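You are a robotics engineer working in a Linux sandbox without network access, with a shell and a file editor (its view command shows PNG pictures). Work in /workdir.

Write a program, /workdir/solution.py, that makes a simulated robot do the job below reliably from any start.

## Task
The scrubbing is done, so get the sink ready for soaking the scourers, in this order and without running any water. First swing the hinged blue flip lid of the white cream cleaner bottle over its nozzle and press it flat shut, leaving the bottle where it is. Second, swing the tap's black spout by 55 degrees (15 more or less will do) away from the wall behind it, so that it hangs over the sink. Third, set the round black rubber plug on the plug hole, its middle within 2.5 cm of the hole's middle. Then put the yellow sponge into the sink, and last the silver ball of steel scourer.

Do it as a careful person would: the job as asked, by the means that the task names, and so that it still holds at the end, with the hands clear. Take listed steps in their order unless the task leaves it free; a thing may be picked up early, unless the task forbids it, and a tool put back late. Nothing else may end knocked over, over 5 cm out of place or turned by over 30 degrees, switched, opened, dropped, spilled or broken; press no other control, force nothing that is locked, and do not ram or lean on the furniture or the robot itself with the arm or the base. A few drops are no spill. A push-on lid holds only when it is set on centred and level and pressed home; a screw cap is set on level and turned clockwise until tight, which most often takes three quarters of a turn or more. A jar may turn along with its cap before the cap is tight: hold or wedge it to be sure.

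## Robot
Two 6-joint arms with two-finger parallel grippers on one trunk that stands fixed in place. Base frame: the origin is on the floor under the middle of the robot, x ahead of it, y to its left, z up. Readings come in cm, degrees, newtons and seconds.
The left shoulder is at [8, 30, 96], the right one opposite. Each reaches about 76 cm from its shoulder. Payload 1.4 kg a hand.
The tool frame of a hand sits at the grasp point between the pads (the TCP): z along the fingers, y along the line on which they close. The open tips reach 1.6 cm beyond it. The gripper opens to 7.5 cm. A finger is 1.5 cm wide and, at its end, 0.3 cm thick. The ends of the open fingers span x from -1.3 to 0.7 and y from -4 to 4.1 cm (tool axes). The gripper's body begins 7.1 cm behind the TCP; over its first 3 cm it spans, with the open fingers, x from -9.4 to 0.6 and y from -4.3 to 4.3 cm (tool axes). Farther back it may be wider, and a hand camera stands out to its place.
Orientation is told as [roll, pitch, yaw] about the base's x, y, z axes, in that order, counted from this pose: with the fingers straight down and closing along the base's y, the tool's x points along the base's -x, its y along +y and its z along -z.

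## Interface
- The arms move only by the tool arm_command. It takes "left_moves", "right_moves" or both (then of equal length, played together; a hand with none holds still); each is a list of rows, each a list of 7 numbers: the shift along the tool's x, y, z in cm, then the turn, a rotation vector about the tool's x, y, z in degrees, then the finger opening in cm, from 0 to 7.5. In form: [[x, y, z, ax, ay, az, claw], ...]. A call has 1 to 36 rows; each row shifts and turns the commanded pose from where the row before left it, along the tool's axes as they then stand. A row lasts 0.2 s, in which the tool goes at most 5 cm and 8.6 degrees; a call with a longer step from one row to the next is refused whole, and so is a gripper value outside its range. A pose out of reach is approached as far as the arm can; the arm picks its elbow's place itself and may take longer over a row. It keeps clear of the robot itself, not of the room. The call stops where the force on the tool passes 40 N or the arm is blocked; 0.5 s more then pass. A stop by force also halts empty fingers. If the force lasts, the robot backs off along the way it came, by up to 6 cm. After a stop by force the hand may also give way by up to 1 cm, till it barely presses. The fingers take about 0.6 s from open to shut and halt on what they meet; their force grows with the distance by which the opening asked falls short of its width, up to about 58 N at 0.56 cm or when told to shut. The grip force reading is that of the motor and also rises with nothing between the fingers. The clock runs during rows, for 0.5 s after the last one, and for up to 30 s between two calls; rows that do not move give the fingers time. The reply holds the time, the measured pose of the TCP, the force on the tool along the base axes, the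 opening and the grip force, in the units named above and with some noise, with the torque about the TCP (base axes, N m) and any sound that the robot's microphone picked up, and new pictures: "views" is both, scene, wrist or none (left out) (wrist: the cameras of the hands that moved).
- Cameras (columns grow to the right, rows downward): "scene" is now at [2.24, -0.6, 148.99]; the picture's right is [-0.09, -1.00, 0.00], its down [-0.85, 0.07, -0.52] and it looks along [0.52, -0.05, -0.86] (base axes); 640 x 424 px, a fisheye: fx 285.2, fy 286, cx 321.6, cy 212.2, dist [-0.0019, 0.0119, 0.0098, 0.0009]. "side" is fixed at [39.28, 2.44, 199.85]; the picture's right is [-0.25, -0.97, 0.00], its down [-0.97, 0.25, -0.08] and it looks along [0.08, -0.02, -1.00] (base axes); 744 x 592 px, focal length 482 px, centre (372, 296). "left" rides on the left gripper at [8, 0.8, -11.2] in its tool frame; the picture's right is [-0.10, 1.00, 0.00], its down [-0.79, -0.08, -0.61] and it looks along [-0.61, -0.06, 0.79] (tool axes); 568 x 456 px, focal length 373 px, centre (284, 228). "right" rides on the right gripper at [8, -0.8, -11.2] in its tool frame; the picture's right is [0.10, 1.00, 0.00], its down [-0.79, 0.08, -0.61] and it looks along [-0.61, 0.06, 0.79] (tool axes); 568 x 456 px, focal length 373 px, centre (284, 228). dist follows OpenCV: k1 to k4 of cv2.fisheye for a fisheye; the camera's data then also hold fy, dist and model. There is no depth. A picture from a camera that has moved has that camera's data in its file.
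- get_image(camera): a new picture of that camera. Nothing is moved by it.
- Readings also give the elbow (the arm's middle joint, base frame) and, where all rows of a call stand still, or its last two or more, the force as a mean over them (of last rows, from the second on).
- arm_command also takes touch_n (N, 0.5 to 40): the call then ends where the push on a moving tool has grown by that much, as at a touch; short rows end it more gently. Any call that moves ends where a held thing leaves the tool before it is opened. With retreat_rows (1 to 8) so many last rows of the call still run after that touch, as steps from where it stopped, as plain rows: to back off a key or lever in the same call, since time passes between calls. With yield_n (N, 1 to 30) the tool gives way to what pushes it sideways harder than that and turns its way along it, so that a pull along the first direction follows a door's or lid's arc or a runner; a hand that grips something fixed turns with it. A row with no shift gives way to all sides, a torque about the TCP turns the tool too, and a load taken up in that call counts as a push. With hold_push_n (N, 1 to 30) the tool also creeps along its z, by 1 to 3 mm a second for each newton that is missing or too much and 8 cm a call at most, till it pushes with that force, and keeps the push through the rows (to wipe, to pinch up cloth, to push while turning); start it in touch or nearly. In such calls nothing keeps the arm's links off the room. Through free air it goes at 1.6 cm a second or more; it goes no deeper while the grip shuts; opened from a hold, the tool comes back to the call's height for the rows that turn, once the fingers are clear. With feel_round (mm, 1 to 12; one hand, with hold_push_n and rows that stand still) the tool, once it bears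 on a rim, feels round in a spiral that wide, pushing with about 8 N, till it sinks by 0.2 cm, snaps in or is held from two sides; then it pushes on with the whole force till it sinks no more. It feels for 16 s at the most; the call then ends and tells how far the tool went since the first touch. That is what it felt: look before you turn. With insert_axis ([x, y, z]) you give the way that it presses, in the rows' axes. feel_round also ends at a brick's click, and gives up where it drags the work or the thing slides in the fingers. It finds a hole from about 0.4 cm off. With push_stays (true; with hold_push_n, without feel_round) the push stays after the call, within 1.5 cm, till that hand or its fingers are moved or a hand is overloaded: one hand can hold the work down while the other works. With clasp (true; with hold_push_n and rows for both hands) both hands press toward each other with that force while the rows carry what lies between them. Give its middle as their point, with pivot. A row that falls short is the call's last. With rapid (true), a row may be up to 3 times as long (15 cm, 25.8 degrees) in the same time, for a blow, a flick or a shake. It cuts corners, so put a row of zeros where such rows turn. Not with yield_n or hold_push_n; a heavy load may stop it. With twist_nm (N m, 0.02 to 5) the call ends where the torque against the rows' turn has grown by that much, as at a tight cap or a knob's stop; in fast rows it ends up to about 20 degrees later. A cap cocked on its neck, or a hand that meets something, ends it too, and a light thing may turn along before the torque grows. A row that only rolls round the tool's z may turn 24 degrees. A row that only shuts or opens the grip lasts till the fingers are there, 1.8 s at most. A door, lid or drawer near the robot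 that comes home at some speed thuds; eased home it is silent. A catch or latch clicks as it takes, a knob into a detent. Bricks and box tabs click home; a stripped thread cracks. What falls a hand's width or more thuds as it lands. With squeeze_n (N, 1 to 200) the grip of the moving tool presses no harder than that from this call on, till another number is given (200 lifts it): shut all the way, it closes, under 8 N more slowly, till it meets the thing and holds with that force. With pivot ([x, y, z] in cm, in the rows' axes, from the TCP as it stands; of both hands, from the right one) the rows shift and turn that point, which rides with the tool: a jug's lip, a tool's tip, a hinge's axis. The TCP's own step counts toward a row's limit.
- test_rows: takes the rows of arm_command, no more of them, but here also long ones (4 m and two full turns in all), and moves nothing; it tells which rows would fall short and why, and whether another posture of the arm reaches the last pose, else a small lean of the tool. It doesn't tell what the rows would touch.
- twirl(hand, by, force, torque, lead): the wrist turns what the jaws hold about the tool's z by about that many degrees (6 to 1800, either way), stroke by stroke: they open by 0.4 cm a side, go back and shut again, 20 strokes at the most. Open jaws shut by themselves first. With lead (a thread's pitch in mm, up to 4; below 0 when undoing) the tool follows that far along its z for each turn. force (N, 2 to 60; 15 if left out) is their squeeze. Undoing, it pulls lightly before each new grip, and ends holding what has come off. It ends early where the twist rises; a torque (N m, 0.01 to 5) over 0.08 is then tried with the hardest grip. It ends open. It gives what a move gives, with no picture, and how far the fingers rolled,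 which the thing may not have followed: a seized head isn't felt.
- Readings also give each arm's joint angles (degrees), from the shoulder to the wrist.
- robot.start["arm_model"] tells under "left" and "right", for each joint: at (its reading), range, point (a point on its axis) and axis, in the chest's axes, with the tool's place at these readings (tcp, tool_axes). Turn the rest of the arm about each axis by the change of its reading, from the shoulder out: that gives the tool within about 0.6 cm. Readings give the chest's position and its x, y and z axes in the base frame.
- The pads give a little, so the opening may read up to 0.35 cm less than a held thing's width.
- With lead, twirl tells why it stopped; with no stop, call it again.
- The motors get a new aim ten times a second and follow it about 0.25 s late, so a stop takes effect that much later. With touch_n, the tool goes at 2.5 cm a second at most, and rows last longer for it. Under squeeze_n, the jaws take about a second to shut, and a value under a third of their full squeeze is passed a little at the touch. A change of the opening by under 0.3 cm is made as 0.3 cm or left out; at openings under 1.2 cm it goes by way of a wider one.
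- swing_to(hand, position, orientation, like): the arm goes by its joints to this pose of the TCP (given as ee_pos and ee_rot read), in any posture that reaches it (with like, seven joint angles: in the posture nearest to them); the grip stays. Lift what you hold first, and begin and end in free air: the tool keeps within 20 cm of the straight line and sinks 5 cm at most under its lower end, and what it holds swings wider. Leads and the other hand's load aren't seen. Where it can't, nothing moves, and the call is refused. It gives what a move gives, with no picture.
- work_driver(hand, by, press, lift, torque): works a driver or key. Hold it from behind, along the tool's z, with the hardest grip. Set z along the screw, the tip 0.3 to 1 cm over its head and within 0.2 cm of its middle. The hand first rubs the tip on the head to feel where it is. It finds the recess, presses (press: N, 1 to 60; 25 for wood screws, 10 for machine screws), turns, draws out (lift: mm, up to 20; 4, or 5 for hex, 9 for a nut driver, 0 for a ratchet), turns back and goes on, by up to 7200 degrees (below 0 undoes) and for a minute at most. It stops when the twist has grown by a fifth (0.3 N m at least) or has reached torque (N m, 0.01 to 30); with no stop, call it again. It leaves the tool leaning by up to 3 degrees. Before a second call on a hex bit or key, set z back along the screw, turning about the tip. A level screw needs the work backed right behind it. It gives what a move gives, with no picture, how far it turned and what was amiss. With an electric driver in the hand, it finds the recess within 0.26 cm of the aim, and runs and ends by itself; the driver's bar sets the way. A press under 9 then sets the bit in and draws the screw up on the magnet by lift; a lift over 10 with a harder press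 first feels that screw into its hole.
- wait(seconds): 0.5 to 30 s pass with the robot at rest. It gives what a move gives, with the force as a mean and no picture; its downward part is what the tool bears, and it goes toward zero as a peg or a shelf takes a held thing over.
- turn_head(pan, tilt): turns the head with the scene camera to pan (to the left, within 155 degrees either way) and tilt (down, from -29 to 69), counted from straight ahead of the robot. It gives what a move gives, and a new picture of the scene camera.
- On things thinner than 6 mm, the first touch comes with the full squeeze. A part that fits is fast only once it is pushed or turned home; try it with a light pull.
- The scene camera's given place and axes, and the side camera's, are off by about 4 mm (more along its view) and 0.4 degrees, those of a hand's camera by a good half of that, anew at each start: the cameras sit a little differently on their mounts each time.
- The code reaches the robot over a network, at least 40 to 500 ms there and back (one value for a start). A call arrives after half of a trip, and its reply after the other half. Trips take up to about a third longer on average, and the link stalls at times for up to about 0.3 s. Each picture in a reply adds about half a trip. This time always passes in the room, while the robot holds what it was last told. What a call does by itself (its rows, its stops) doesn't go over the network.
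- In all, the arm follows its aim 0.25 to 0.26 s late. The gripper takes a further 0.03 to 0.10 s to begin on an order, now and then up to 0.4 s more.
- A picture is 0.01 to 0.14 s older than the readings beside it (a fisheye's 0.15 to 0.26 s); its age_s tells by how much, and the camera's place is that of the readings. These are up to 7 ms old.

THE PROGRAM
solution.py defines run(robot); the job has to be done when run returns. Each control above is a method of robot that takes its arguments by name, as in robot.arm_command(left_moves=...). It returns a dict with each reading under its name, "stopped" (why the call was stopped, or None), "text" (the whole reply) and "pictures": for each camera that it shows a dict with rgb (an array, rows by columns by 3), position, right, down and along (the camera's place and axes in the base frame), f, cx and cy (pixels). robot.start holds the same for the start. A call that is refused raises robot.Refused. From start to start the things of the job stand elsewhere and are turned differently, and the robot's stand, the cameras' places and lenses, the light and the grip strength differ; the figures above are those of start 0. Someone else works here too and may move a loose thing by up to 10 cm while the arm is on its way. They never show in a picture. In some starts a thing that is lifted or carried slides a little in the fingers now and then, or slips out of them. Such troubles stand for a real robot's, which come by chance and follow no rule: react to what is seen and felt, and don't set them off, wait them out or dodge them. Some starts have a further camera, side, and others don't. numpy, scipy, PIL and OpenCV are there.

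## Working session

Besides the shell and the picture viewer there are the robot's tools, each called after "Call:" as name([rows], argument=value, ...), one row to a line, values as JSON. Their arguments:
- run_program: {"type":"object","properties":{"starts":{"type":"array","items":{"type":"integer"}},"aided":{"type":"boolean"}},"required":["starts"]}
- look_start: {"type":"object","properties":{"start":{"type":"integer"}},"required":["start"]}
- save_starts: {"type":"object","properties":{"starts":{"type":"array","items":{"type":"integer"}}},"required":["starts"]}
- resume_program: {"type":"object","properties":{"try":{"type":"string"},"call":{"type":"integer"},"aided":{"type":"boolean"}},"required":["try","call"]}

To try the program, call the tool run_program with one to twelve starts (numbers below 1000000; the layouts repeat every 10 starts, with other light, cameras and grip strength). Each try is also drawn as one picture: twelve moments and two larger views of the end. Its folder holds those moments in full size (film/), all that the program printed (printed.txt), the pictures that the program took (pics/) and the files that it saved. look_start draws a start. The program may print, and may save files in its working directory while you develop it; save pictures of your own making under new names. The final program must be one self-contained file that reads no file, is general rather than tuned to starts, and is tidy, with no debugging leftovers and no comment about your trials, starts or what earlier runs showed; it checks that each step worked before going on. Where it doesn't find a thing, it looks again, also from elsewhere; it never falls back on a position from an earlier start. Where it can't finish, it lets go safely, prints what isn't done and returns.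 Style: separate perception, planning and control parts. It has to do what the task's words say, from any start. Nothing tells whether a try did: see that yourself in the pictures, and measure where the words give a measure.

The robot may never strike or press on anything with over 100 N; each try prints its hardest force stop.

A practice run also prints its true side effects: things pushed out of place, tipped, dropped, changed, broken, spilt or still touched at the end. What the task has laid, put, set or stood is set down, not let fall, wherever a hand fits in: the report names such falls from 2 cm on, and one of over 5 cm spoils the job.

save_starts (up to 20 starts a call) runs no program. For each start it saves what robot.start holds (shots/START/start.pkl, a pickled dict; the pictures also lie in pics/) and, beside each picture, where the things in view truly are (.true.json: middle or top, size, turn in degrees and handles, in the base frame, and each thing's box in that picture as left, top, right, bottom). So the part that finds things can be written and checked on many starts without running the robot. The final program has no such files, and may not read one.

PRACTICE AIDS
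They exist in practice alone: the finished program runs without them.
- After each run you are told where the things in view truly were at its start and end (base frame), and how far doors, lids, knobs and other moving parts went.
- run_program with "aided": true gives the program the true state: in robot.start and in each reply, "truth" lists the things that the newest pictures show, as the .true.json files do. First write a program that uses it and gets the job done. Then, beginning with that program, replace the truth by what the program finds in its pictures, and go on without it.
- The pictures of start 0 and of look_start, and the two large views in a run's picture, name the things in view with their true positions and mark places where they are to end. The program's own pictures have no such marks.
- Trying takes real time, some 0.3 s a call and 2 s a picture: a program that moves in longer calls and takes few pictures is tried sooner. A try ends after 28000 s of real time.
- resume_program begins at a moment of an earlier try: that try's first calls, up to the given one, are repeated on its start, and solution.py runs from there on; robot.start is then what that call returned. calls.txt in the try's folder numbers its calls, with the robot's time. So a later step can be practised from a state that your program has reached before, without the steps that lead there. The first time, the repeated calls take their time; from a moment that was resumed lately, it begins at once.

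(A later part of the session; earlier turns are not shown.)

```bash
cd /workdir && cat src/50_control.py src/60_job.py; cat dev/hooks.py
```

```text
# ======================================================================================
# Control
# ======================================================================================

HEAD_POSES = [(-3, 50), (12, 55), (-22, 55)]        # pan, tilt
JOINT_LAG = np.array([[-0.25, -0.75, -0.5, -0.45],  # degrees by which the first four joints trail,
                      [0.25, 0.55, 0.5, 0.45]])     # going backward and going forward


class Mishap(Exception):
    """A step didn't go as planned; the message tells what was seen or felt."""


class Hand:
    """One arm: turns poses into rows, and follows the readings.

    Friction keeps each soft joint behind its aim, so the aim leads the goal, joint by joint.
    """

    def __init__(self, robot, side):
        self.robot, self.side = robot, side
        self.arm = ArmModel(robot.start["arm_model"][side], np.array(robot.start["chest position"]), side)
        self._read(robot.start)
        self._aim_at_readings()
        self.opening = min(self.gap, FULL_OPENING)
        self.camera_shift = np.zeros(3)
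        self.clicked = False

    def _read(self, reply):
        rotation = Rotation.from_euler("xyz", reply[f"{self.side}_ee_rot"], degrees=True)
        self.axes = rotation.as_matrix() @ FINGERS_DOWN
        yaw = wrap(bearing(self.axes[:, 1]) - 90.0)
        tilt = np.degrees(np.arctan2(self.axes[:, 2] @ heading(yaw), -self.axes[2, 2]))
        self.pose = pose_at(reply[f"{self.side}_ee_pos"], yaw, tilt)
        self.gap, self.grip_force = reply[f"{self.side}_finger_gap"], reply[f"{self.side}_grasp_force"]

    def _aim_at_readings(self):
        self.goal, self.lead = self.pose.copy(), np.zeros(4)
        self.aim = (self.pose[:3].copy(), self.axes.copy())

    def _row_to(self, pose):
        """The row that takes the goal on to a pose."""
        angles, points, axes, _ = self.arm.chain(np.array([self.goal, pose]))
        self.lead = np.clip(self.lead + 8.0 * (angles[1] - angles[0])[:4], *JOINT_LAG)
        turns = np.radians(self.lead)[:, None] * axes[1]
        aim = (pose[:3] + np.cross(turns, pose[:3] - points[1]).sum(axis=0),
               Rotation.from_rotvec(turns.sum(axis=0)).as_matrix() @ tool_axes(pose))
        shift = (aim[0] - self.aim[0]) @ self.aim[1]
        turn = Rotation.from_matrix(self.aim[1].T @ aim[1]).as_rotvec(degrees=True)
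        self.goal, self.aim = pose, aim
        return [float(v) for v in (*shift, *turn, self.opening)]

    def _play(self, poses, **options):
        """Sends one row for each pose; gives the reason if the robot stopped early."""
        for first in range(0, len(poses), 36):
            before = self.goal, self.lead, self.aim
            rows = [self._row_to(pose) for pose in poses[first:first + 36]]
            try:
                reply = self.robot.arm_command(**{f"{self.side}_moves": rows}, **options)
            except self.robot.Refused as refusal:
                self.goal, self.lead, self.aim = before
                return str(refusal)
            self._read(reply)
            self.clicked |= "click" in reply["text"]
            if reply["stopped"] or "out of reach" in reply["text"]:
                self._aim_at_readings()
            if reply["stopped"]:
                return reply["stopped"]
        return None

    @property
    def shortfall(self):
        """From where the hand is to where it should be."""
        return self.goal[:3] - self.pose[:3]

    def follow(self, way, step=2.5):
        """Moves through poses, gently at both ends, by at most `step` cm a row."""
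        corners = np.array([self.goal, *way])
        done = np.concatenate([[0.0], np.cumsum(pose_gap(corners[:-1], corners[1:]) + 1e-6)])
        count = int(np.ceil(done[-1] / step)) + (2 if done[-1] > step else 0)
        pace = np.minimum(np.minimum(np.arange(1, count + 1), np.arange(count, 0, -1)), 2.5)
        marks = np.cumsum(pace) / pace.sum() * done[-1]
        stopped = self._play(np.stack([np.interp(marks, done, column) for column in corners.T], axis=-1))
        if stopped:
            raise Mishap(stopped)

    def move_by(self, shift, step=1.0):
        self.follow([shifted(self.goal, shift)], step)

    def reach(self, pose, tolerance=0.2, step=0.8):
        """Moves straight to a pose, and corrects what the readings then show to be amiss."""
        self.follow([pose], step)
        for _ in range(2):
            if np.linalg.norm(pose[:3] - self.pose[:3]) > tolerance:
                self.follow([shifted(pose, np.clip(self.shortfall, -0.6, 0.6))], step)

    def set_fingers(self, opening, squeeze=200):
        """Opens or shuts the fingers where the hand stands, and waits till they are at rest."""
        self.opening = float(opening)
        for _ in range(4):
            gap, stopped = self.gap, self._play([self.goal] * 3, squeeze_n=squeeze)
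            if not stopped and min(abs(self.gap - gap), abs(self.gap - opening)) < 0.15:
                break

    def look(self):
        """A picture of the hand's camera."""
        camera = Camera(self.robot.get_image(camera=self.side)["pictures"][self.side])
        camera.position += self.axes @ self.camera_shift
        camera.hidden = finger_mask(camera, self.pose, self.gap)
        return camera

    def calibrate(self):
        """Finds where the camera sits on the hand, from the open fingers in its picture."""
        self.set_fingers(FULL_OPENING)
        shift = fit_fingers(self.look(), self.pose, self.gap)
        if shift is not None:
            self.camera_shift += shift
        return shift is not None


class Overview:
    """The cameras that see the whole sink: the head's, and the room's where there is one."""

    def __init__(self, robot, hands):
        self.robot, self.hands, self.head_pose = robot, hands, None

    def _take(self, name):
        camera = Camera(self.robot.get_image(camera=name)["pictures"][name])
        for hand in self.hands:
            camera.hidden |= sphere_mask(camera, *hand.arm.cover(hand.pose, hand.gap, ()))
        return camera

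    def views(self):
        """Pictures, one by one, each from another place or direction."""
        for pan, tilt in HEAD_POSES:
            if self.head_pose != (pan, tilt):
                self.robot.turn_head(pan=pan, tilt=tilt)
                self.robot.wait(seconds=0.5)
                self.head_pose = (pan, tilt)
            yield self._take("scene")
        if "side" in self.robot.start["pictures"]:
            yield self._take("side")


# ======================================================================================
# The job
# ======================================================================================

SPOUT_SWING, SPOUT_TOLERANCE = 55.0, 7.0
PLUG_TOLERANCE = 1.3
ATTEMPTS = 7


def first_found(find, cameras):
    """What a finder sees in the first picture in which it sees anything, or None."""
    return next((found for found in map(find, cameras) if found is not None), None)


class Job:
    """Each step either ends with a check that it worked, or raises a Mishap and is tried anew."""

    def __init__(self, robot):
        self.hands = {side: Hand(robot, side) for side in ("left", "right")}
        self.arms = [hand.arm for hand in self.hands.values()]
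        self.overview = Overview(robot, self.hands.values())
        self.kitchen = None
        self.spout_goal = None
        self.drain_view = None          # a pose of the right hand, and the plug hole as seen from it
        self.drain_seen = None
        self.load = None

    # ---- finding things ----

    def views(self):
        """Pictures from the head and the room, and then from a hand that is held over the unit."""
        yield from self.overview.views()
        hand = self.hands["right"]
        for target in self.kitchen.from_unit([(-6, 0, FLOOR_Z), (-14, 28, COUNTER_Z), (0, 28, COUNTER_Z)]):
            pose = plan_lookout(hand.arm, self.kitchen, target)
            if pose is not None:
                self.travel(hand, pose)
                camera = hand.look()
                yield camera.shrunk(5.0 / camera.pixels_per_cm(target))

    def survey(self, wanted=None):
        """Brings the places of the loose things up to date; `wanted` is searched for till found."""
        for camera in self.views():
            self.kitchen.bottle = self.kitchen.bottle or find_bottle(camera, self.kitchen)
            found = {name: find(camera, self.kitchen) for name, find in FINDERS.items()}
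            self.kitchen.things.update({name: thing for name, thing in found.items() if thing})
            if wanted is None or found[wanted]:
                return found.get(wanted)
        raise Mishap(f"the {wanted} is in none of the pictures")

    def locate(self, what, find):
        found = first_found(lambda camera: find(camera, self.kitchen), self.views())
        if found is None:
            raise Mishap(f"the {what} is in none of the pictures")
        return found

    @staticmethod
    def inspect(hand, what, fit, *expected):
        """A close look with the hand's camera at something that should lie before it."""
        found = first_found(lambda _: fit(hand.look(), *expected), range(2))
        if found is None:
            raise Mishap(f"the hand's camera doesn't show the {what} where it was")
        return found

    # ---- getting about ----

    def travel(self, hand, goal, opening=None):
        """Goes to a pose by a clear way; the fingers are set first."""
        if opening is not None and opening != hand.opening:
            hand.set_fingers(opening)
        load = (self.load.spheres, (self.load.name,)) if self.load else ()
        way = plan_way(hand.arm, self.kitchen, hand.pose, goal, max(hand.gap, 3.0), *load)
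        if way is None:
            raise Mishap("there is no clear way for the arm")
        hand.follow(way, 1.8 if self.load else 2.5)

    def park(self):
        """Takes both hands out of the way; a hand that is hemmed in first draws back."""
        for hand in self.hands.values():
            for _ in range(4):
                if pose_gap(hand.pose, rest_pose(hand.arm)) < 4.0:
                    break
                try:
                    self.travel(hand, rest_pose(hand.arm))
                except Mishap:
                    hand.follow([backed_off(hand.goal, 2.5, 1.5)], 1.0)

    def let_go(self):
        """After a mishap: lowers a load onto what lies beneath it, and opens the fingers."""
        for hand in self.hands.values():
            if hand.opening == 0.0 and hand.gap > 0.4:
                if self.load:
                    below = FLOOR_Z if self.kitchen.past_rim(hand.pose[:3]) < -5.0 else COUNTER_Z
                    with suppress(Mishap):
                        hand.move_by(min(below + 3.0 - hand.pose[2], 0.0) * UP, 0.6)
                hand.set_fingers(FULL_OPENING)
        self.load = None

    # ---- the steps ----

    def get_ready(self):
        self.kitchen = first_found(find_unit, self.overview.views())
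        if self.kitchen is None:
            raise Mishap("the sink is in none of the pictures")
        self.survey()
        self.park()
        self.kitchen = first_found(find_unit, self.overview.views()) or self.kitchen
        self.survey()
        for hand in self.hands.values():
            if not hand.calibrate():
                hand.follow([rest_pose(hand.arm) + [0, 0, 0, 0, 15]])
                hand.calibrate()
        away_from_wall = np.sign(wrap(self.kitchen.yaw + 180.0 - self.kitchen.spout.yaw))
        self.spout_goal = self.kitchen.spout.yaw + SPOUT_SWING * away_from_wall

    def shut_lid(self):
        bottle = self.kitchen.bottle = self.locate("cleaner", find_bottle)
        plan = plan_lid(self.arms, self.kitchen)
        if plan is None:
            raise Mishap("the lid is out of reach")
        hand, stance = self.hands[plan[0]], plan[1:]
        self.travel(hand, lid_poses(bottle, *stance)["view"], FULL_OPENING)
        bottle = self.inspect(hand, "cap", fit_bottle, bottle)
        hand.clicked = False
        for depth in (1.2, 1.6, 2.0):
            hand.set_fingers(0.0)
            hand.follow([lid_poses(bottle, *stance)["beside"]], 1.5)
            if bottle.angle > 60.0:
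                bottle = self.inspect(hand, "cap", fit_bottle, bottle)
            poses = lid_poses(bottle, *stance)
            hand.reach(poses["behind"])
            hand.follow(poses["sweep"], 0.5)
            while not hand.clicked and hand.goal[2] > poses["sweep"][-1][2] - depth:
                hand.move_by(-0.3 * UP)
            hand.follow([shifted(poses["sweep"][-1], 3 * UP), backed_off(poses["sweep"][-1], 5.0, 3.0)], 1.2)
            hand.follow([poses["view"]], 1.5)
            hand.set_fingers(FULL_OPENING)
            bottle = self.inspect(hand, "cap", fit_bottle, bottle)
            self.kitchen.bottle.angle = bottle.angle
            if bottle.angle < (12.0 if hand.clicked else 3.0 if depth == 2.0 else 0.0):
                return
        raise Mishap(f"the lid still stands {bottle.angle:.0f} degrees open")

    def spout_error(self):
        self.kitchen.spout = self.locate("spout", find_spout)
        return wrap(self.spout_goal - self.kitchen.spout.yaw)

    def swing_spout(self):
        swing = self.spout_error()
        if abs(swing) < SPOUT_TOLERANCE:
            return
        spout, plan = self.kitchen.spout, plan_spout(self.arms, self.kitchen, swing)
        if plan is None:
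            raise Mishap("the spout is out of reach")
        hand, poses = self.hands[plan[0]], spout_poses(spout, swing, *plan[1:])
        self.travel(hand, backed_off(poses[0], 7.0), 6.0)
        for back in (3.5, 0.0):
            error = self.inspect(hand, "nozzle", fit_nozzle, spout) - spout.nozzle(np.mean(NOZZLE_Z))
            spout = replace(spout, pivot=spout.pivot + error)
            poses = spout_poses(spout, swing, *plan[1:])
            hand.reach(backed_off(poses[0], back), 0.3)
        hand.set_fingers(0.0, 20)
        try:
            if abs(hand.gap - 2 * NOZZLE_RADIUS) > 0.8:
                raise Mishap("the fingers didn't shut on the nozzle")
            hand.follow(poses[1:], 1.0)
            hand.reach(poses[-1], 0.5, tries=1)
        finally:
            self.kitchen.spout.yaw += wrap(bearing(hand.pose[:3] - spout.pivot) - spout.yaw)
            hand.set_fingers(6.0)
            hand.follow([backed_off(hand.goal, 7.0)], 1.2)
        self.park()
        swing = self.spout_error()
        if abs(swing) >= SPOUT_TOLERANCE:
            raise Mishap(f"the spout is still {abs(swing):.0f} degrees from its goal")

    def pick(self, thing, grasp):
        """Looks anew at each stage of the approach, since the thing may have been moved."""
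        hand, name = self.hands[grasp.side], thing.name
        grip, fit = GRIPS[name], FITTERS[name]
        self.travel(hand, view_pose(grasp_pose(thing, grasp)), grip.opening)
        thing = self.inspect(hand, name, fit, thing, 3.0)
        hand.reach(entry_pose(grasp_pose(thing, grasp)), 0.3, tries=2)
        thing = self.inspect(hand, name, fit, thing, 1.5)
        pose = grasp_pose(thing, grasp)
        hand.reach(entry_pose(pose), 0.15, tries=2)
        hand.reach(pose, 0.2, 0.6, tries=3)
        if apart(self.inspect(hand, name, fit, thing, 1.5).base, thing.base) > 1.3:
            raise Mishap(f"the {name} is no longer between the fingers")
        hand.set_fingers(0.0, grip.squeeze)
        self.load = Load(thing, hand.pose)
        self.check_hold(hand)
        hand.move_by((LIFT + 1.0) * UP, 0.8)
        self.check_hold(hand)
        return hand

    def check_hold(self, hand):
        if hand.gap < GRIPS[self.load.name].least_gap:
            raise Mishap(f"the fingers have shut with no {self.load.name} between them")

    def put(self, hand, spots, error):
        """Sets the load down on one of the spots; `error` is how far off the hand finds them."""
        load = self.load
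        plan = plan_place(hand.arm, self.kitchen, load, spots)
        if plan is None:
            raise Mishap(f"there is no room to set the {load.name} down")
        spot, yaw, tilt = plan
        pose = load.pose_for(spot + error, yaw, tilt)
        self.travel(hand, shifted(pose, LIFT * UP))
        hand.reach(shifted(pose, 1.5 * UP), 0.3, 0.8, tries=2)
        self.check_hold(hand)
        hand.reach(shifted(pose, -0.2 * UP), step=0.5, tries=1)
        hand.set_fingers(GRIPS[load.name].opening)
        self.load = None
        self.kitchen.things[load.name] = Thing(load.name, spot)
        hand.follow([entry_pose(hand.goal), view_pose(hand.goal)], 0.8)

    def transfer(self, thing):
        """Takes a thing to its goal; one that only the left hand reaches is first brought nearer."""
        plan = plan_transfer(self.arms, self.kitchen, thing)
        if plan is None:
            raise Mishap(f"the {thing.name} is out of reach")
        grasp, direct = plan
        hand = self.pick(thing, grasp)
        if direct:
            self.put(hand, goal_spots(self.kitchen, thing.name), self.drain_seen - self.kitchen.drain)
        else:
            self.put(hand, counter_spots(self.kitchen, thing.name), np.zeros(3))
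            raise Mishap(f"the {thing.name} had to be brought nearer to the right hand")

    def sight_drain(self):
        """Finds the plug hole with the right hand's camera, while nothing covers it."""
        hand, drain = self.hands["right"], self.kitchen.drain
        self.drain_view = backed_off(pose_at(drain + UP, hand.arm.facing(drain) + 20.0, 30.0), 9.0)
        self.travel(hand, self.drain_view, FULL_OPENING)
        hand.reach(self.drain_view, 0.3)
        self.drain_seen = self.inspect(hand, "plug hole", fit_drain, drain)
        self.park()

    def plug_error(self):
        """How far the plug's middle is from the hole's, both seen from the same pose."""
        hand = self.hands["right"]
        self.travel(hand, self.drain_view, FULL_OPENING)
        hand.reach(self.drain_view, 0.3)
        plug = self.inspect(hand, "plug", fit_plug, Thing("plug", self.drain_seen + 0.5 * UP), 3.0)
        return apart(plug.base, self.drain_seen)

    def set_plug(self):
        if self.drain_seen is None:
            self.sight_drain()
        self.transfer(self.survey("plug"))
        error = self.plug_error()
        if error > PLUG_TOLERANCE:
            raise Mishap(f"the plug lies {error:.1f} cm beside the hole")

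    def lay_in_sink(self, name):
        self.transfer(self.survey(name))
        self.park()
        if not self.kitchen.in_bowl(self.survey(name)):
            raise Mishap(f"the {name} lies outside the sink")

    def carry_out(self, step):
        """Tries a step until it works; tells whether it did."""
        for _ in range(ATTEMPTS):
            try:
                if self.kitchen:
                    self.park()
                step()
                return True
            except Mishap as mishap:
                print(f"Starting the step anew: {mishap}")
                self.let_go()
        return False


def run(robot):
    job = Job(robot)
    steps = [("find the sink", job.get_ready),
             ("shut the cleaner's lid", job.shut_lid),
             ("swing the spout over the sink", job.swing_spout),
             ("set the plug on the plug hole", job.set_plug),
             ("put the sponge into the sink", partial(job.lay_in_sink, "sponge")),
             ("put the steel scourer into the sink", partial(job.lay_in_sink, "scourer"))]
    while steps and job.carry_out(steps[0][1]):
        del steps[0]
    if job.kitchen:
        with suppress(Mishap):
            job.park()
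    print("Not done: " + "; ".join(words for words, _ in steps) if steps else "All done.")


# ---------------- development hooks ----------------
import pickle as _pk, sys as _sys
np.set_printoptions(precision=2, suppress=True, linewidth=200)
_D = []; _T = [0.0]; _Q = []
_search = search
def search(*a, **k):
    r = _search(*a, **k); _Q.append(round(r[1], 2)); return r
def _short(r):
    if isinstance(r, Thing): return f"{r.base} yaw {r.yaw:.0f}{' F' if r.flipped else ''}"
    if isinstance(r, Bottle): return f"{r.top} yaw {r.yaw:.0f} angle {r.angle:.1f}"
    if isinstance(r, Spout): return f"{r.pivot} yaw {r.yaw:.1f}"
    if isinstance(r, Kitchen): return f"{r.drain} yaw {r.yaw:.1f} spout {_short(r.spout)}"
    return str(r)
def _wrap(name):
    f = globals()[name]
    def g(*a, **k):
        _Q.clear(); r = f(*a, **k)
        print(f"  [{_T[0]:.0f}] {name} -> {_short(r)} q={_Q[-2:]}")
        if isinstance(a[0], Camera):
            c = a[0]
            _D.append((name, dict(c.__dict__, rgb=c.rgb.astype(np.uint8)), [_plain(x) for x in a[1:]], _plain(r), _T[0]))
        return r
    globals()[name] = g
    for table in (FINDERS, FITTERS):
        for key in table:
            if table[key] is f: table[key] = g
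def _plain(x):
    if isinstance(x, (Thing, Bottle, Spout, Kitchen)): return (type(x).__name__, {k: _plain(v) for k, v in x.__dict__.items()})
    if isinstance(x, dict): return {k: _plain(v) for k, v in x.items()}
    return copy(x)
for _n in "find_unit find_spout find_bottle find_plug find_sponge find_scourer fit_fingers fit_bottle fit_nozzle fit_plug fit_sponge fit_scourer fit_drain plan_lid plan_spout plan_transfer plan_place plan_lookout".split(): _wrap(_n)
_rd = Hand._read
def _read(self, reply):
    _rd(self, reply); _T[0] = reply['t']
    extra = [l for l in reply.get('text', '').split('\n') if any(w in l.lower() for w in ('sound', 'click', 'thud', 'reach', 'stop'))]
    print(f"[{reply['t']:.0f}] {self.side} {self.pose} short {self.shortfall if hasattr(self, 'goal') else ''} gap {self.gap} grip {reply[self.side + '_grasp_force']} F {reply[self.side + '_wrist_force']} {reply.get('stopped') or ''} {extra or ''}")
Hand._read = _read
_run = run
def run(robot):
    try: _run(robot)
    finally: _pk.dump(_D, open('fits.pkl', 'wb'))
```

```bash
cd /workdir && cat dev/p1.py dev/data.py dev/fits.py dev/r3.py; ls runs shots; grep -h "gap 0\.[0-9]* " runs/009_*/printed.txt | awk '{for(i=1;i<=NF;i++) if($i=="gap") print $(i+1), $(i+3)}' | sort | uniq -c | sort -k2,2n -k3,3n | head -40
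```

```text
import sys,time; sys.path.insert(0,'dev')
from data import *
S=lib()
st=pickle.load(open('shots/0/start.pkl','rb'))
arms=[S.ArmModel(st['arm_model'][s],np.array(st['chest position']),s) for s in('left','right')]
def kit(s,swung=True):
    st=pickle.load(open(f'shots/{s}/start.pkl','rb'))
    import json
    T={}
    for f in glob.glob(f'shots/{s}/pics/*.true.json'):
        j=json.load(open(f))
        for x in (j if isinstance(j,list) else j.get('things',j)): T[x['name']]=x
    d=np.array(T['plug hole']['top']); sp=T['tap spout']; b=T['cream cleaner']
    K=S.Kitchen(d,0.,S.Spout(np.array(sp['pivot'])*[1,1,0],-153. if swung else -98.),S.Bottle(np.array([*b['centre'][:2],106.6]),0,0 if swung else 120))
    K.things={'plug':S.Thing('plug',np.array(T['sink plug']['centre'])-1.1*S.UP),'scourer':S.Thing('scourer',np.array(T['steel scourer']['centre'])-1.7*S.UP),'sponge':S.Thing('sponge',np.array(T['sponge']['centre'])-1.2*S.UP)}
    return K
if __name__=='__main__':
  for s in range(10):
    K=kit(s); print(s,'drain',K.drain,'lid',S.plan_lid(arms,kit(s,False)))
    for n in('plug','sponge','scourer'):
        t=K.things[n]; t0=time.time(); out=[]
        for arm in arms[::-1]:
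            g=S.plan_grasp(arm,K,t)
            if g is None: out.append(None); continue
            L=S.Load(t,S.grasp_pose(t,g)); p=S.plan_place(arm,K,L,S.goal_spots(K,n))
            w=p and S.plan_way(arm,K,S.shifted(S.grasp_pose(t,g),4*S.UP),S.shifted(L.pose_for(*p),4*S.UP),3,L.spheres,(n,))
            out.append((round(g.yaw),g.tilt,g.corner,p and (K.to_unit(p[0])[:2],round(p[1]),p[2]),w and len(w)))
            if arm.side=='right': pr=p
        print('  ',n,t.base,out,'%.1f'%(time.time()-t0)); t.base=pr[0]
import pickle,glob,os,sys,numpy as np,cv2
np.set_printoptions(precision=2,suppress=True,linewidth=170)
def lib(*extra):
    ns={'__name__':'sol'}
    import types
    m=types.ModuleType('sol'); sys.modules['sol']=m
    for f in sorted(glob.glob('/workdir/src/*.py'))+list(extra): exec(compile(open(f).read(),f,'exec'),m.__dict__)
    return m
def items(*tags,pat='*'):
    for f in sorted(glob.glob(f'/workdir/runs/{pat}/data.pkl')):
        for tag,pic,rd,T in pickle.load(open(f,'rb')):
            if tag in tags: yield f.split('/')[-2],tag,pic,rd,T
def sheet(ims,n,out,sc=1.):
    ims=[cv2.resize(np.ascontiguousarray(i).astype(np.uint8),None,fx=sc,fy=sc,interpolation=cv2.INTER_AREA if sc<1 else cv2.INTER_CUBIC) for i in ims]
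    H=max(i.shape[0] for i in ims); W=max(i.shape[1] for i in ims)
    ims=[np.pad(i if i.ndim==3 else np.dstack([i]*3),((0,H-i.shape[0]),(0,W-i.shape[1]),(0,0))) for i in ims]
    while len(ims)%n: ims.append(np.zeros_like(ims[0]))
    cv2.imwrite(out,np.vstack([np.hstack(ims[i:i+n]) for i in range(0,len(ims),n)])[...,::-1])
def label(im,s):
    im=np.ascontiguousarray(im).astype(np.uint8).copy(); cv2.putText(im,s,(3,14),0,0.5,(255,255,0),1); return im
from scipy.spatial.transform import Rotation
def mount(side):
    ms=[]
    for s in [0,1,2,3,4,5,6,7,8,9]:
        st=pickle.load(open(f'/workdir/shots/{s}/start.pkl','rb')); p=st['pictures'][side]
        R=Rotation.from_euler('xyz',st[side+'_ee_rot'],degrees=True).as_matrix()@np.diag([-1.,1,-1])
        ms.append(np.vstack([(np.array(p['position'])-st[side+'_ee_pos'])@R,np.array([p['right'],p['down'],p['along']])@R]))
    m=np.mean(ms,0); u,_,v=np.linalg.svd(m[1:]); return m[0],u@v
MOUNT={s:mount(s) for s in('left','right')}
def tool_of(p,side):
    A=np.array([p['right'],p['down'],p['along']]); o,M=MOUNT[side]
    R=A.T@M
    return np.array(p['position'])-R@o,R
LOG=[]
def report(name,*v):
    if len(v)==2 and isinstance(v[0],np.ndarray) and v[0].size>100:
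        s,p=v; i=np.argmax(s); far=np.linalg.norm(p[:,:3]-p[i,:3],axis=1)>5; j=np.argmax(np.where(far,s,-9)); v=(s[i],s[j],p[j,:3].round(0))
    LOG.append(name+' '+' '.join(str(np.round(x,2)) for x in v))
def log():
    s=' | '.join(LOG); LOG.clear(); return s
import sys; sys.path.insert(0,'/workdir/dev')
from data import *
S=lib()
def unplain(x):
    if isinstance(x,tuple) and len(x)==2 and isinstance(x[0],str) and x[0] in('Thing','Bottle','Spout','Kitchen'):
        return getattr(S,x[0])(**{k:unplain(v) for k,v in x[1].items()})
    if isinstance(x,dict): return {k:unplain(v) for k,v in x.items()}
    return x
def fits(pat,*names):
    for f in sorted(glob.glob(f'/workdir/runs/{pat}/fits.pkl')):
        for name,c,args,r,t in pickle.load(open(f,'rb')):
            if name in names:
                cam=S.Camera.__new__(S.Camera); cam.__dict__.update(c); cam.rgb=cam.rgb.astype(np.float32)
                yield f.split('/')[-2],name,cam,[unplain(a) for a in args],unplain(r),t
def draw(run,name,c,args,f,t,zoom=1):
    im=cv2.resize(c.rgb.astype(np.uint8),None,fx=zoom,fy=zoom,interpolation=cv2.INTER_CUBIC)
    def dots(P,col=(255,0,0)):
        for a in c.project(np.asarray(P)).reshape(-1,2): cv2.circle(im,tuple(int(round((v+.5)*zoom-.5)) for v in a),1,col,-1)
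    if f is not None:
        if name.endswith('plug'): dots(f.base+S.circle(2.9,.3)); dots(f.base+S.circle(.92,2.65,10))
        if name.endswith('scourer'): dots(S.ball_rims(c,f.base[None]+[0,0,1.7]))
        if name.endswith('sponge'): [dots(x) for x in S.sponge_patches(c,f,f.lean)]
        if name.endswith('drain'): dots(f+S.circle(3.6))
        if name.endswith('nozzle'): dots(f+S.circle(1.3,-4.25,12)); dots(f+S.circle(1.4,4.25,12))
        if name.endswith('bottle'): [dots(x) for x in S.cap_patches(c,f)]
        if name.endswith('spout'): dots(f.line(19))
    return im
if __name__=='__main__':
    ims=[]
    for x in fits(sys.argv[1],*sys.argv[2].split(',')):
        lo,hi=(float(v) for v in (sys.argv[3].split(',') if len(sys.argv)>3 else (0,1e9)))
        if lo<=x[5]<=hi: ims.append(label(draw(*x)[:330],f'{x[0]} {x[1]} {x[5]:.0f}'))
    sheet(ims[:20],4,'/workdir/tmp/m.png',0.85)


def _run(robot):
    job = Job(robot); job.get_ready(); K = job.kitchen; h = job.hands['right']
    def touch(tag, ref):
        zs = []
        for i in range(14):
            h.move_by(-0.25 * UP); zs.append(h.pose[2] - ref)
            if h.shortfall[2] < -0.75: break
        print('TOUCH', tag, np.array(zs), 'tilt', h.pose[4])
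        h.move_by(2.5 * UP)
    for name in ('plug', 'sponge', 'scourer'):
        thing = K.things[name]; grasp = plan_grasp(h.arm, K, thing); fit = FITTERS[name]
        job.travel(h, view_pose(grasp_pose(thing, grasp)), GRIPS[name].opening)
        thing = job.inspect(h, name, fit, thing, 3.0)
        h.reach(shifted(entry_pose(grasp_pose(thing, grasp)), 0.6 * UP))
        thing = job.inspect(h, name, fit, thing, 1.5)
        pose = grasp_pose(thing, grasp)
        print('FIT', name, thing, pose)
        if name == 'plug':
            h.reach(shifted(pose, 1.0 * UP)); touch('disc', thing.base[2])
            h.set_fingers(7.5); h.reach(shifted(pose, 1.0 * UP)); touch('counter at plug', thing.base[2])
        elif name == 'sponge':
            h.reach(shifted(pose, 0.8 * UP - 1.6 * heading(grasp.yaw))); touch('cloth', sponge_corner(thing, grasp.corner)[0][2])
        else:
            h.reach(shifted(pose, 0.8 * UP - 2.6 * heading(grasp.yaw))); touch('counter at scourer', thing.base[2])
        h.follow([view_pose(pose)])
    job.park()
runs:
002_start0
003_start0
004_start0
005_start0
006_start9
007_start1
007_start2
007_start3
007_start4
008_start5
008_start6
008_start7
008_start8
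009_start0
009_start3
010_start3
011_start3
012_start3
012_start5
013_start3
014_start0
014_start3
014_start4
014_start9

shots:
0
1
11
12
13
14
15
16
17
18
19
2
3
4
5
6
7
8
9
      3 0.0 41.9
      3 0.0 42.0
      2 0.0 42.1
      1 0.0 42.2
      6 0.0 42.3
      3 0.0 42.4
      2 0.0 42.6
      1 0.0 42.7
      1 0.0 42.8
      2 0.0 43.6
      2 0.0 43.7
      1 0.0 43.9
      1 0.0 44.2
      1 0.0 44.3
      1 0.18 19.3
      1 0.22 20.9
      1 0.22 21.0
      1 0.74 5.3
```

```bash
cd /workdir && python dev/p1.py; grep -h TOUCH runs/014_*/printed.txt
```

```text
0 drain [ 56.5 -23.7  71.8] lid ('right', 80.0, 82)
   plug [40.7  0.8 86.4] [(42, 26, 0, (array([0., 0.]), 37, 25), 3), (-55, 22, 0, None, None)] 2.7
   sponge [58.3  8.6 86.8] [(32, 42, 0, (array([ 9., -9.]), -18, 40), 3), (25, 42, 0, None, None)] 2.2
   scourer [37.5  9.5 86. ] [(51, 26, 0, (array([-5.,  9.]), 64, 25), 2), (-3, 34, 0, None, None)] 4.0
1 drain [ 56.5 -18.7  71.8] lid ('right', 80.0, 96)
   plug [46.9 17.3 86.4] [(64, 46, 0, (array([0., 0.]), 43, 45), 3), (-2, 6, 0, None, None)] 2.5
   sponge [58.3 13.6 86.8] [(32, 50, 0, (array([9., 9.]), 34, 50), 3), (32, 38, 0, (array([-7., -7.]), -82, 50), 4)] 3.1
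   scourer [37.5 14.5 86. ] [(55, 30, 0, (array([ 9., -7.]), 4, 30), 3), (4, 34, 0, None, None)] 3.4
2 drain [ 61.5 -23.7  71.8] lid ('right', 80.0, 96)
   plug [44.   1.4 86.4] [(55, 26, 0, (array([0., 0.]), 36, 25), 2), (-67, 22, 0, None, None)] 2.7
   sponge [63.3  8.6 86.8] [(32, 50, 0, (array([9., 9.]), 28, 50), 3), (-3, 34, 1, None, None)] 2.6
   scourer [42.5  9.5 86. ] [(47, 26, 0, (array([ 3., -9.]), -18, 30), 3), (1, 34, 0, None, None)] 4.0
3 drain [ 61.5 -28.8  71.8] lid ('right', 80.0, 82)
   plug [47.3 -2.  86.4] [(49, 22, 0, (array([0., 0.]), 31, 25), 3), (-53, 26, 0, None, None)] 2.3
   sponge [63.3  3.6 86.8] [(32, 46, 0, (array([ 9., -9.]), -37, 45), 3), (-3, 38, 1, None, None)] 2.1
   scourer [42.5  4.5 86. ] [(43, 30, 0, (array([-5.,  9.]), 56, 30), 3), (-5, 34, 0, None, None)] 3.8
4 drain [ 56.5 -23.7  71.8] lid ('right', 80.0, 82)
   plug [48.1  9.7 86.4] [(28, 34, 0, (array([0., 0.]), 37, 35), 3), (-11, 18, 0, None, None)] 1.9
   sponge [58.3  8.6 86.8] [(32, 42, 0, (array([ 9., -9.]), -18, 40), 3), (25, 42, 0, None, None)] 2.3
   scourer [37.5  9.5 86. ] [(51, 26, 0, (array([-5.,  9.]), 64, 25), 2), (-3, 34, 0, None, None)] 3.9
5 drain [ 61.5 -28.8  71.8] lid ('right', 80.0, 82)
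   plug [52.   0.7 86.4] [(34, 30, 0, (array([0., 0.]), 31, 30), 3), (-32, 30, 0, None, None)] 1.7
   sponge [63.3  3.6 86.8] [(32, 46, 0, (array([ 9., -9.]), -37, 45), 3), (-3, 38, 1, None, None)] 2.2
   scourer [42.5  4.5 86. ] [(43, 30, 0, (array([-5.,  9.]), 56, 30), 3), (-5, 34, 0, None, None)] 4.1
6 drain [ 56.5 -18.7  71.8] lid ('right', 80.0, 96)
   plug [47.2 17.8 86.4] [(64, 46, 0, (array([0., 0.]), 43, 45), 3), (-1, 6, 0, None, None)] 1.9
   sponge [58.3 13.6 86.8] [(32, 50, 0, (array([9., 9.]), 34, 50), 3), (32, 38, 0, (array([-7., -7.]), -82, 50), 4)] 3.0
   scourer [37.5 14.5 86. ] [(55, 30, 0, (array([ 9., -7.]), 4, 30), 3), (4, 34, 0, None, None)] 3.6
7 drain [ 56.5 -23.7  71.8] lid ('right', 80.0, 82)
   plug [39.7  1.8 86.4] [(58, 22, 0, (array([0., 0.]), 37, 25), 2), (-70, 22, 0, None, None)] 3.0
   sponge [58.3  8.6 86.8] [(32, 42, 0, (array([ 9., -9.]), -18, 40), 3), (25, 42, 0, None, None)] 2.4
   scourer [37.5  9.5 86. ] [(51, 26, 0, (array([-5.,  9.]), 64, 25), 2), (-3, 34, 0, None, None)] 5.3
8 drain [ 61.5 -28.8  71.8] lid ('right', 80.0, 82)
   plug [50.9  0.4 86.4] [(49, 30, 0, (array([0., 0.]), 31, 30), 3), (-33, 26, 0, None, None)] 2.6
   sponge [63.3  3.6 86.8] [(32, 46, 0, (array([ 9., -9.]), -37, 45), 3), (-3, 38, 1, None, None)] 2.6
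   scourer [42.5  4.5 86. ] [(43, 30, 0, (array([-5.,  9.]), 56, 30), 3), (-5, 34, 0, None, None)] 5.0
9 drain [ 61.5 -18.7  71.8] lid ('right', 60.0, 96)
   plug [48.6  9.3 86.4] [(58, 38, 0, (array([0., 0.]), 42, 35), 3), (-41, 22, 0, None, None)] 2.4
   sponge [63.3 13.6 86.8] [(32, 54, 0, (array([9., 9.]), 32, 50), 3), (25, 46, 0, None, None)] 2.5
   scourer [42.5 14.5 86. ] [(51, 34, 0, (array([ 5., -9.]), 2, 35), 3), (7, 34, 0, None, None)] 3.8
TOUCH disc [3.44 3.13 2.95 2.92 2.9  2.85] tilt 26.500062756385574
TOUCH counter at plug [3.27 2.95 2.73 2.51 2.24 2.09 2.08 2.07 2.06] tilt 26.20024960778423
TOUCH cloth [2.4  2.24 2.   1.76 1.52 1.47 1.44 1.36] tilt 47.300000000000004
TOUCH counter at scourer [2.68 2.27 2.16 2.15 2.12 2.1 ] tilt 30.101655133620987
TOUCH disc [3.2  2.92 2.61 2.57 2.56 2.56 2.52] tilt 22.3005117739974
TOUCH counter at plug [2.94 2.69 2.64 2.38 2.29 2.14 1.96 1.72 1.72 1.7  1.66] tilt 22.500915033956918
TOUCH cloth [2.13 1.97 1.87 1.88 1.85 1.83 1.73] tilt 48.5180119468266
TOUCH counter at scourer [2.69 2.39 2.19 1.93 1.91 1.9  1.88 1.84] tilt 30.00105806674176
TOUCH disc [3.3  2.96 2.6  2.58 2.4  2.35 2.32 2.34] tilt 38.80061649009364
TOUCH counter at plug [3.42 3.1  2.79 2.31 2.28 1.99 1.78 1.42 1.4  1.41 1.4  1.37] tilt 38.1
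TOUCH cloth [2.63 2.23 2.01 1.78 1.64 1.49 1.47 1.4  1.39 1.36] tilt 44.30059367011882
TOUCH counter at scourer [2.73 2.46 2.25 2.03 1.79 1.79 1.77 1.76 1.74] tilt 29.999999999999996
TOUCH disc [2.96 2.97 2.97 2.9  2.89] tilt 39.202462816932176
TOUCH counter at plug [3.25 3.04 2.84 2.64 2.43 2.21 2.03 2.   1.99 1.98] tilt 38.60027414740964
```

```bash
cd /workdir && grep -h -o "F \[[^]]*\] [a-zA-Z].*" runs/0{09,10,11,12,13,14}*/printed.txt | sed 's/F \[[^]]*\] //' | cut -c1-260 | sort | uniq -c | sort -rn | head -20; grep -n "gap 0.2[0-9]\|gap 0.18\|gap 0.74" -B6 -A3 runs/009_start3/printed.txt | cut -c1-200 | head -60
```

```text
115-[197] right [58.42 -0.2  90.75 31.61 44.6 ] lag [0.05 0.21 0.97] gap 6.99 grip 0.1 F [8.0, 4.6, 0.8]  
116-[199] right [58.54 -0.16 92.14 31.61 44.8 ] lag [0.03 0.18 1.05] gap 6.99 grip 0.1 F [-6.7, -3.7, -3.4]  
117-[201] right [60.56  1.14 92.08 31.75 46.6 ] lag [-0.14  0.   -0.62] gap 6.99 grip 0.0 F [-6.9, -5.3, -0.5]  
118-[202] right [60.69  1.26 90.53 31.75 47.  ] lag [-0.43 -0.3  -0.73] gap 6.99 grip 0.2 F [6.2, 2.9, 2.2]  
119-[203] right [60.58  1.14 90.48 31.67 47.7 ] lag [-0.62 -0.48 -0.79] gap 6.99 grip 0.4 F [9.6, 5.1, 3.0]  
120-  [203] fit_sponge -> [63.48  4.74 88.42] yaw -1 q=[0.84]
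121:[211] right [60.71  1.29 91.35 31.95 48.9 ] lag [-0.75 -0.63 -1.66] gap 0.74 grip 5.3 F [-2.4, -1.8, 2.2]  
122:[212] right [60.69  1.31 91.37 31.85 48.9 ] lag [-0.73 -0.65 -1.68] gap 0.22 grip 20.9 F [0.2, 1.1, 1.6]  
123:[213] right [60.69  1.32 91.36 31.85 48.9 ] lag [-0.73 -0.66 -1.67] gap 0.22 grip 21.0 F [0.0, 0.1, 1.4]  
124-Starting the step anew: the fingers have shut with no sponge between them
125:[219] right [ 34.82 -34.02 108.41  -8.24  60.1 ] lag [-0.09 -0.02 -0.41] gap 0.18 grip 19.3 F [2.1, 0.1, 1.9]  
126-  [219] find_plug -> [ 62.13 -29.11  72.3 ] yaw 0 q=[]
127-  [219] find_sponge -> [ 57.1  -46.81  86.4 ] yaw 130 F q=[0.79, 0.83]
128-  [219] find_scourer -> [41.88  4.59 86.  ] yaw 0 q=[]
```

```bash
cd /workdir && grep -rh -o "[^]]*left the[^[]*" runs/*/printed.txt | sort | uniq -c | head; grep -rh "left" runs/005_start0/printed.txt | grep -v "\] left " | head -5 | cut -c1-300; grep -rhi "stopp\|slip" runs/*/printed.txt | cut -c1-250 | head
```

```text
      2      ['stopped in row 1 (right hand): the held thing left the tool; the commanded pose is now the measured one']
      1      ['stopped in row 2 (right hand): the held thing left the tool; the commanded pose is now the measured one']
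      1  gap 2.06 9.9 stopped in row 1 (right hand): the held thing left the tool; the commanded pose is now the measured one
      1  gap 4.0 4.8 stopped in row 2 (right hand): the held thing left the tool; the commanded pose is now the measured one
      1  gap 5.16 1.8 stopped in row 1 (right hand): the held thing left the tool; the commanded pose is now the measured one
      1 <run_path>.Mishap: stopped in row 24 (right hand): the held thing left the tool; the commanded pose is now the measured one
grip right t 79.8 cmd [54.67  4.68 85.06] err [1.13 0.63 2.62] rerr [ 2.39 -3.37 -0.09] F [-0.4, 0.3, 1.7] gap 2.06 9.9 stopped in row 1 (right hand): the held thing left the tool; the commanded pose is now the measured one
     ['stopped in row 1 (right hand): the held thing left the tool; the commanded pose is now the measured one']
grip right t 117.6 cmd [37.16  9.29 86.55] err [0.39 0.32 1.19] rerr [ 0.9  -0.64  0.04] F [4.7, 5.8, 1.2] gap 5.16 1.8 stopped in row 1 (right hand): the held thing left the tool; the commanded pose is now the measured one
     ['stopped in row 1 (right hand): the held thing left the tool; the commanded pose is now the measured one']
grip right t 119.0 cmd [37.55  9.61 87.74] err [ 0.02 -0.01 -0.04] rerr [-0.06 -0.07 -0.04] F [0.2, 0.6, 0.6] gap 4.0 4.8 stopped in row 2 (right hand): the held thing left the tool; the commanded pose is now the measured one
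grip right t 79.8 cmd [54.67  4.68 85.06] err [1.13 0.63 2.62] rerr [ 2.39 -3.37 -0.09] F [-0.4, 0.3, 1.7] gap 2.06 9.9 stopped in row 1 (right hand): the held thing left the tool; the commanded pose is now the measured one
     ['stopped in row 1 (right hand): the held thing left the tool; the commanded pose is now the measured one']
grip right t 117.6 cmd [37.16  9.29 86.55] err [0.39 0.32 1.19] rerr [ 0.9  -0.64  0.04] F [4.7, 5.8, 1.2] gap 5.16 1.8 stopped in row 1 (right hand): the held thing left the tool; the commanded pose is now the measured one
     ['stopped in row 1 (right hand): the held thing left the tool; the commanded pose is now the measured one']
grip right t 119.0 cmd [37.55  9.61 87.74] err [ 0.02 -0.01 -0.04] rerr [-0.06 -0.07 -0.04] F [0.2, 0.6, 0.6] gap 4.0 4.8 stopped in row 2 (right hand): the held thing left the tool; the commanded pose is now the measured one
     ['stopped in row 2 (right hand): the held thing left the tool; the commanded pose is now the measured one']
    raise Mishap(stopped)
<run_path>.Mishap: stopped in row 24 (right hand): the held thing left the tool; the commanded pose is now the measured one
```

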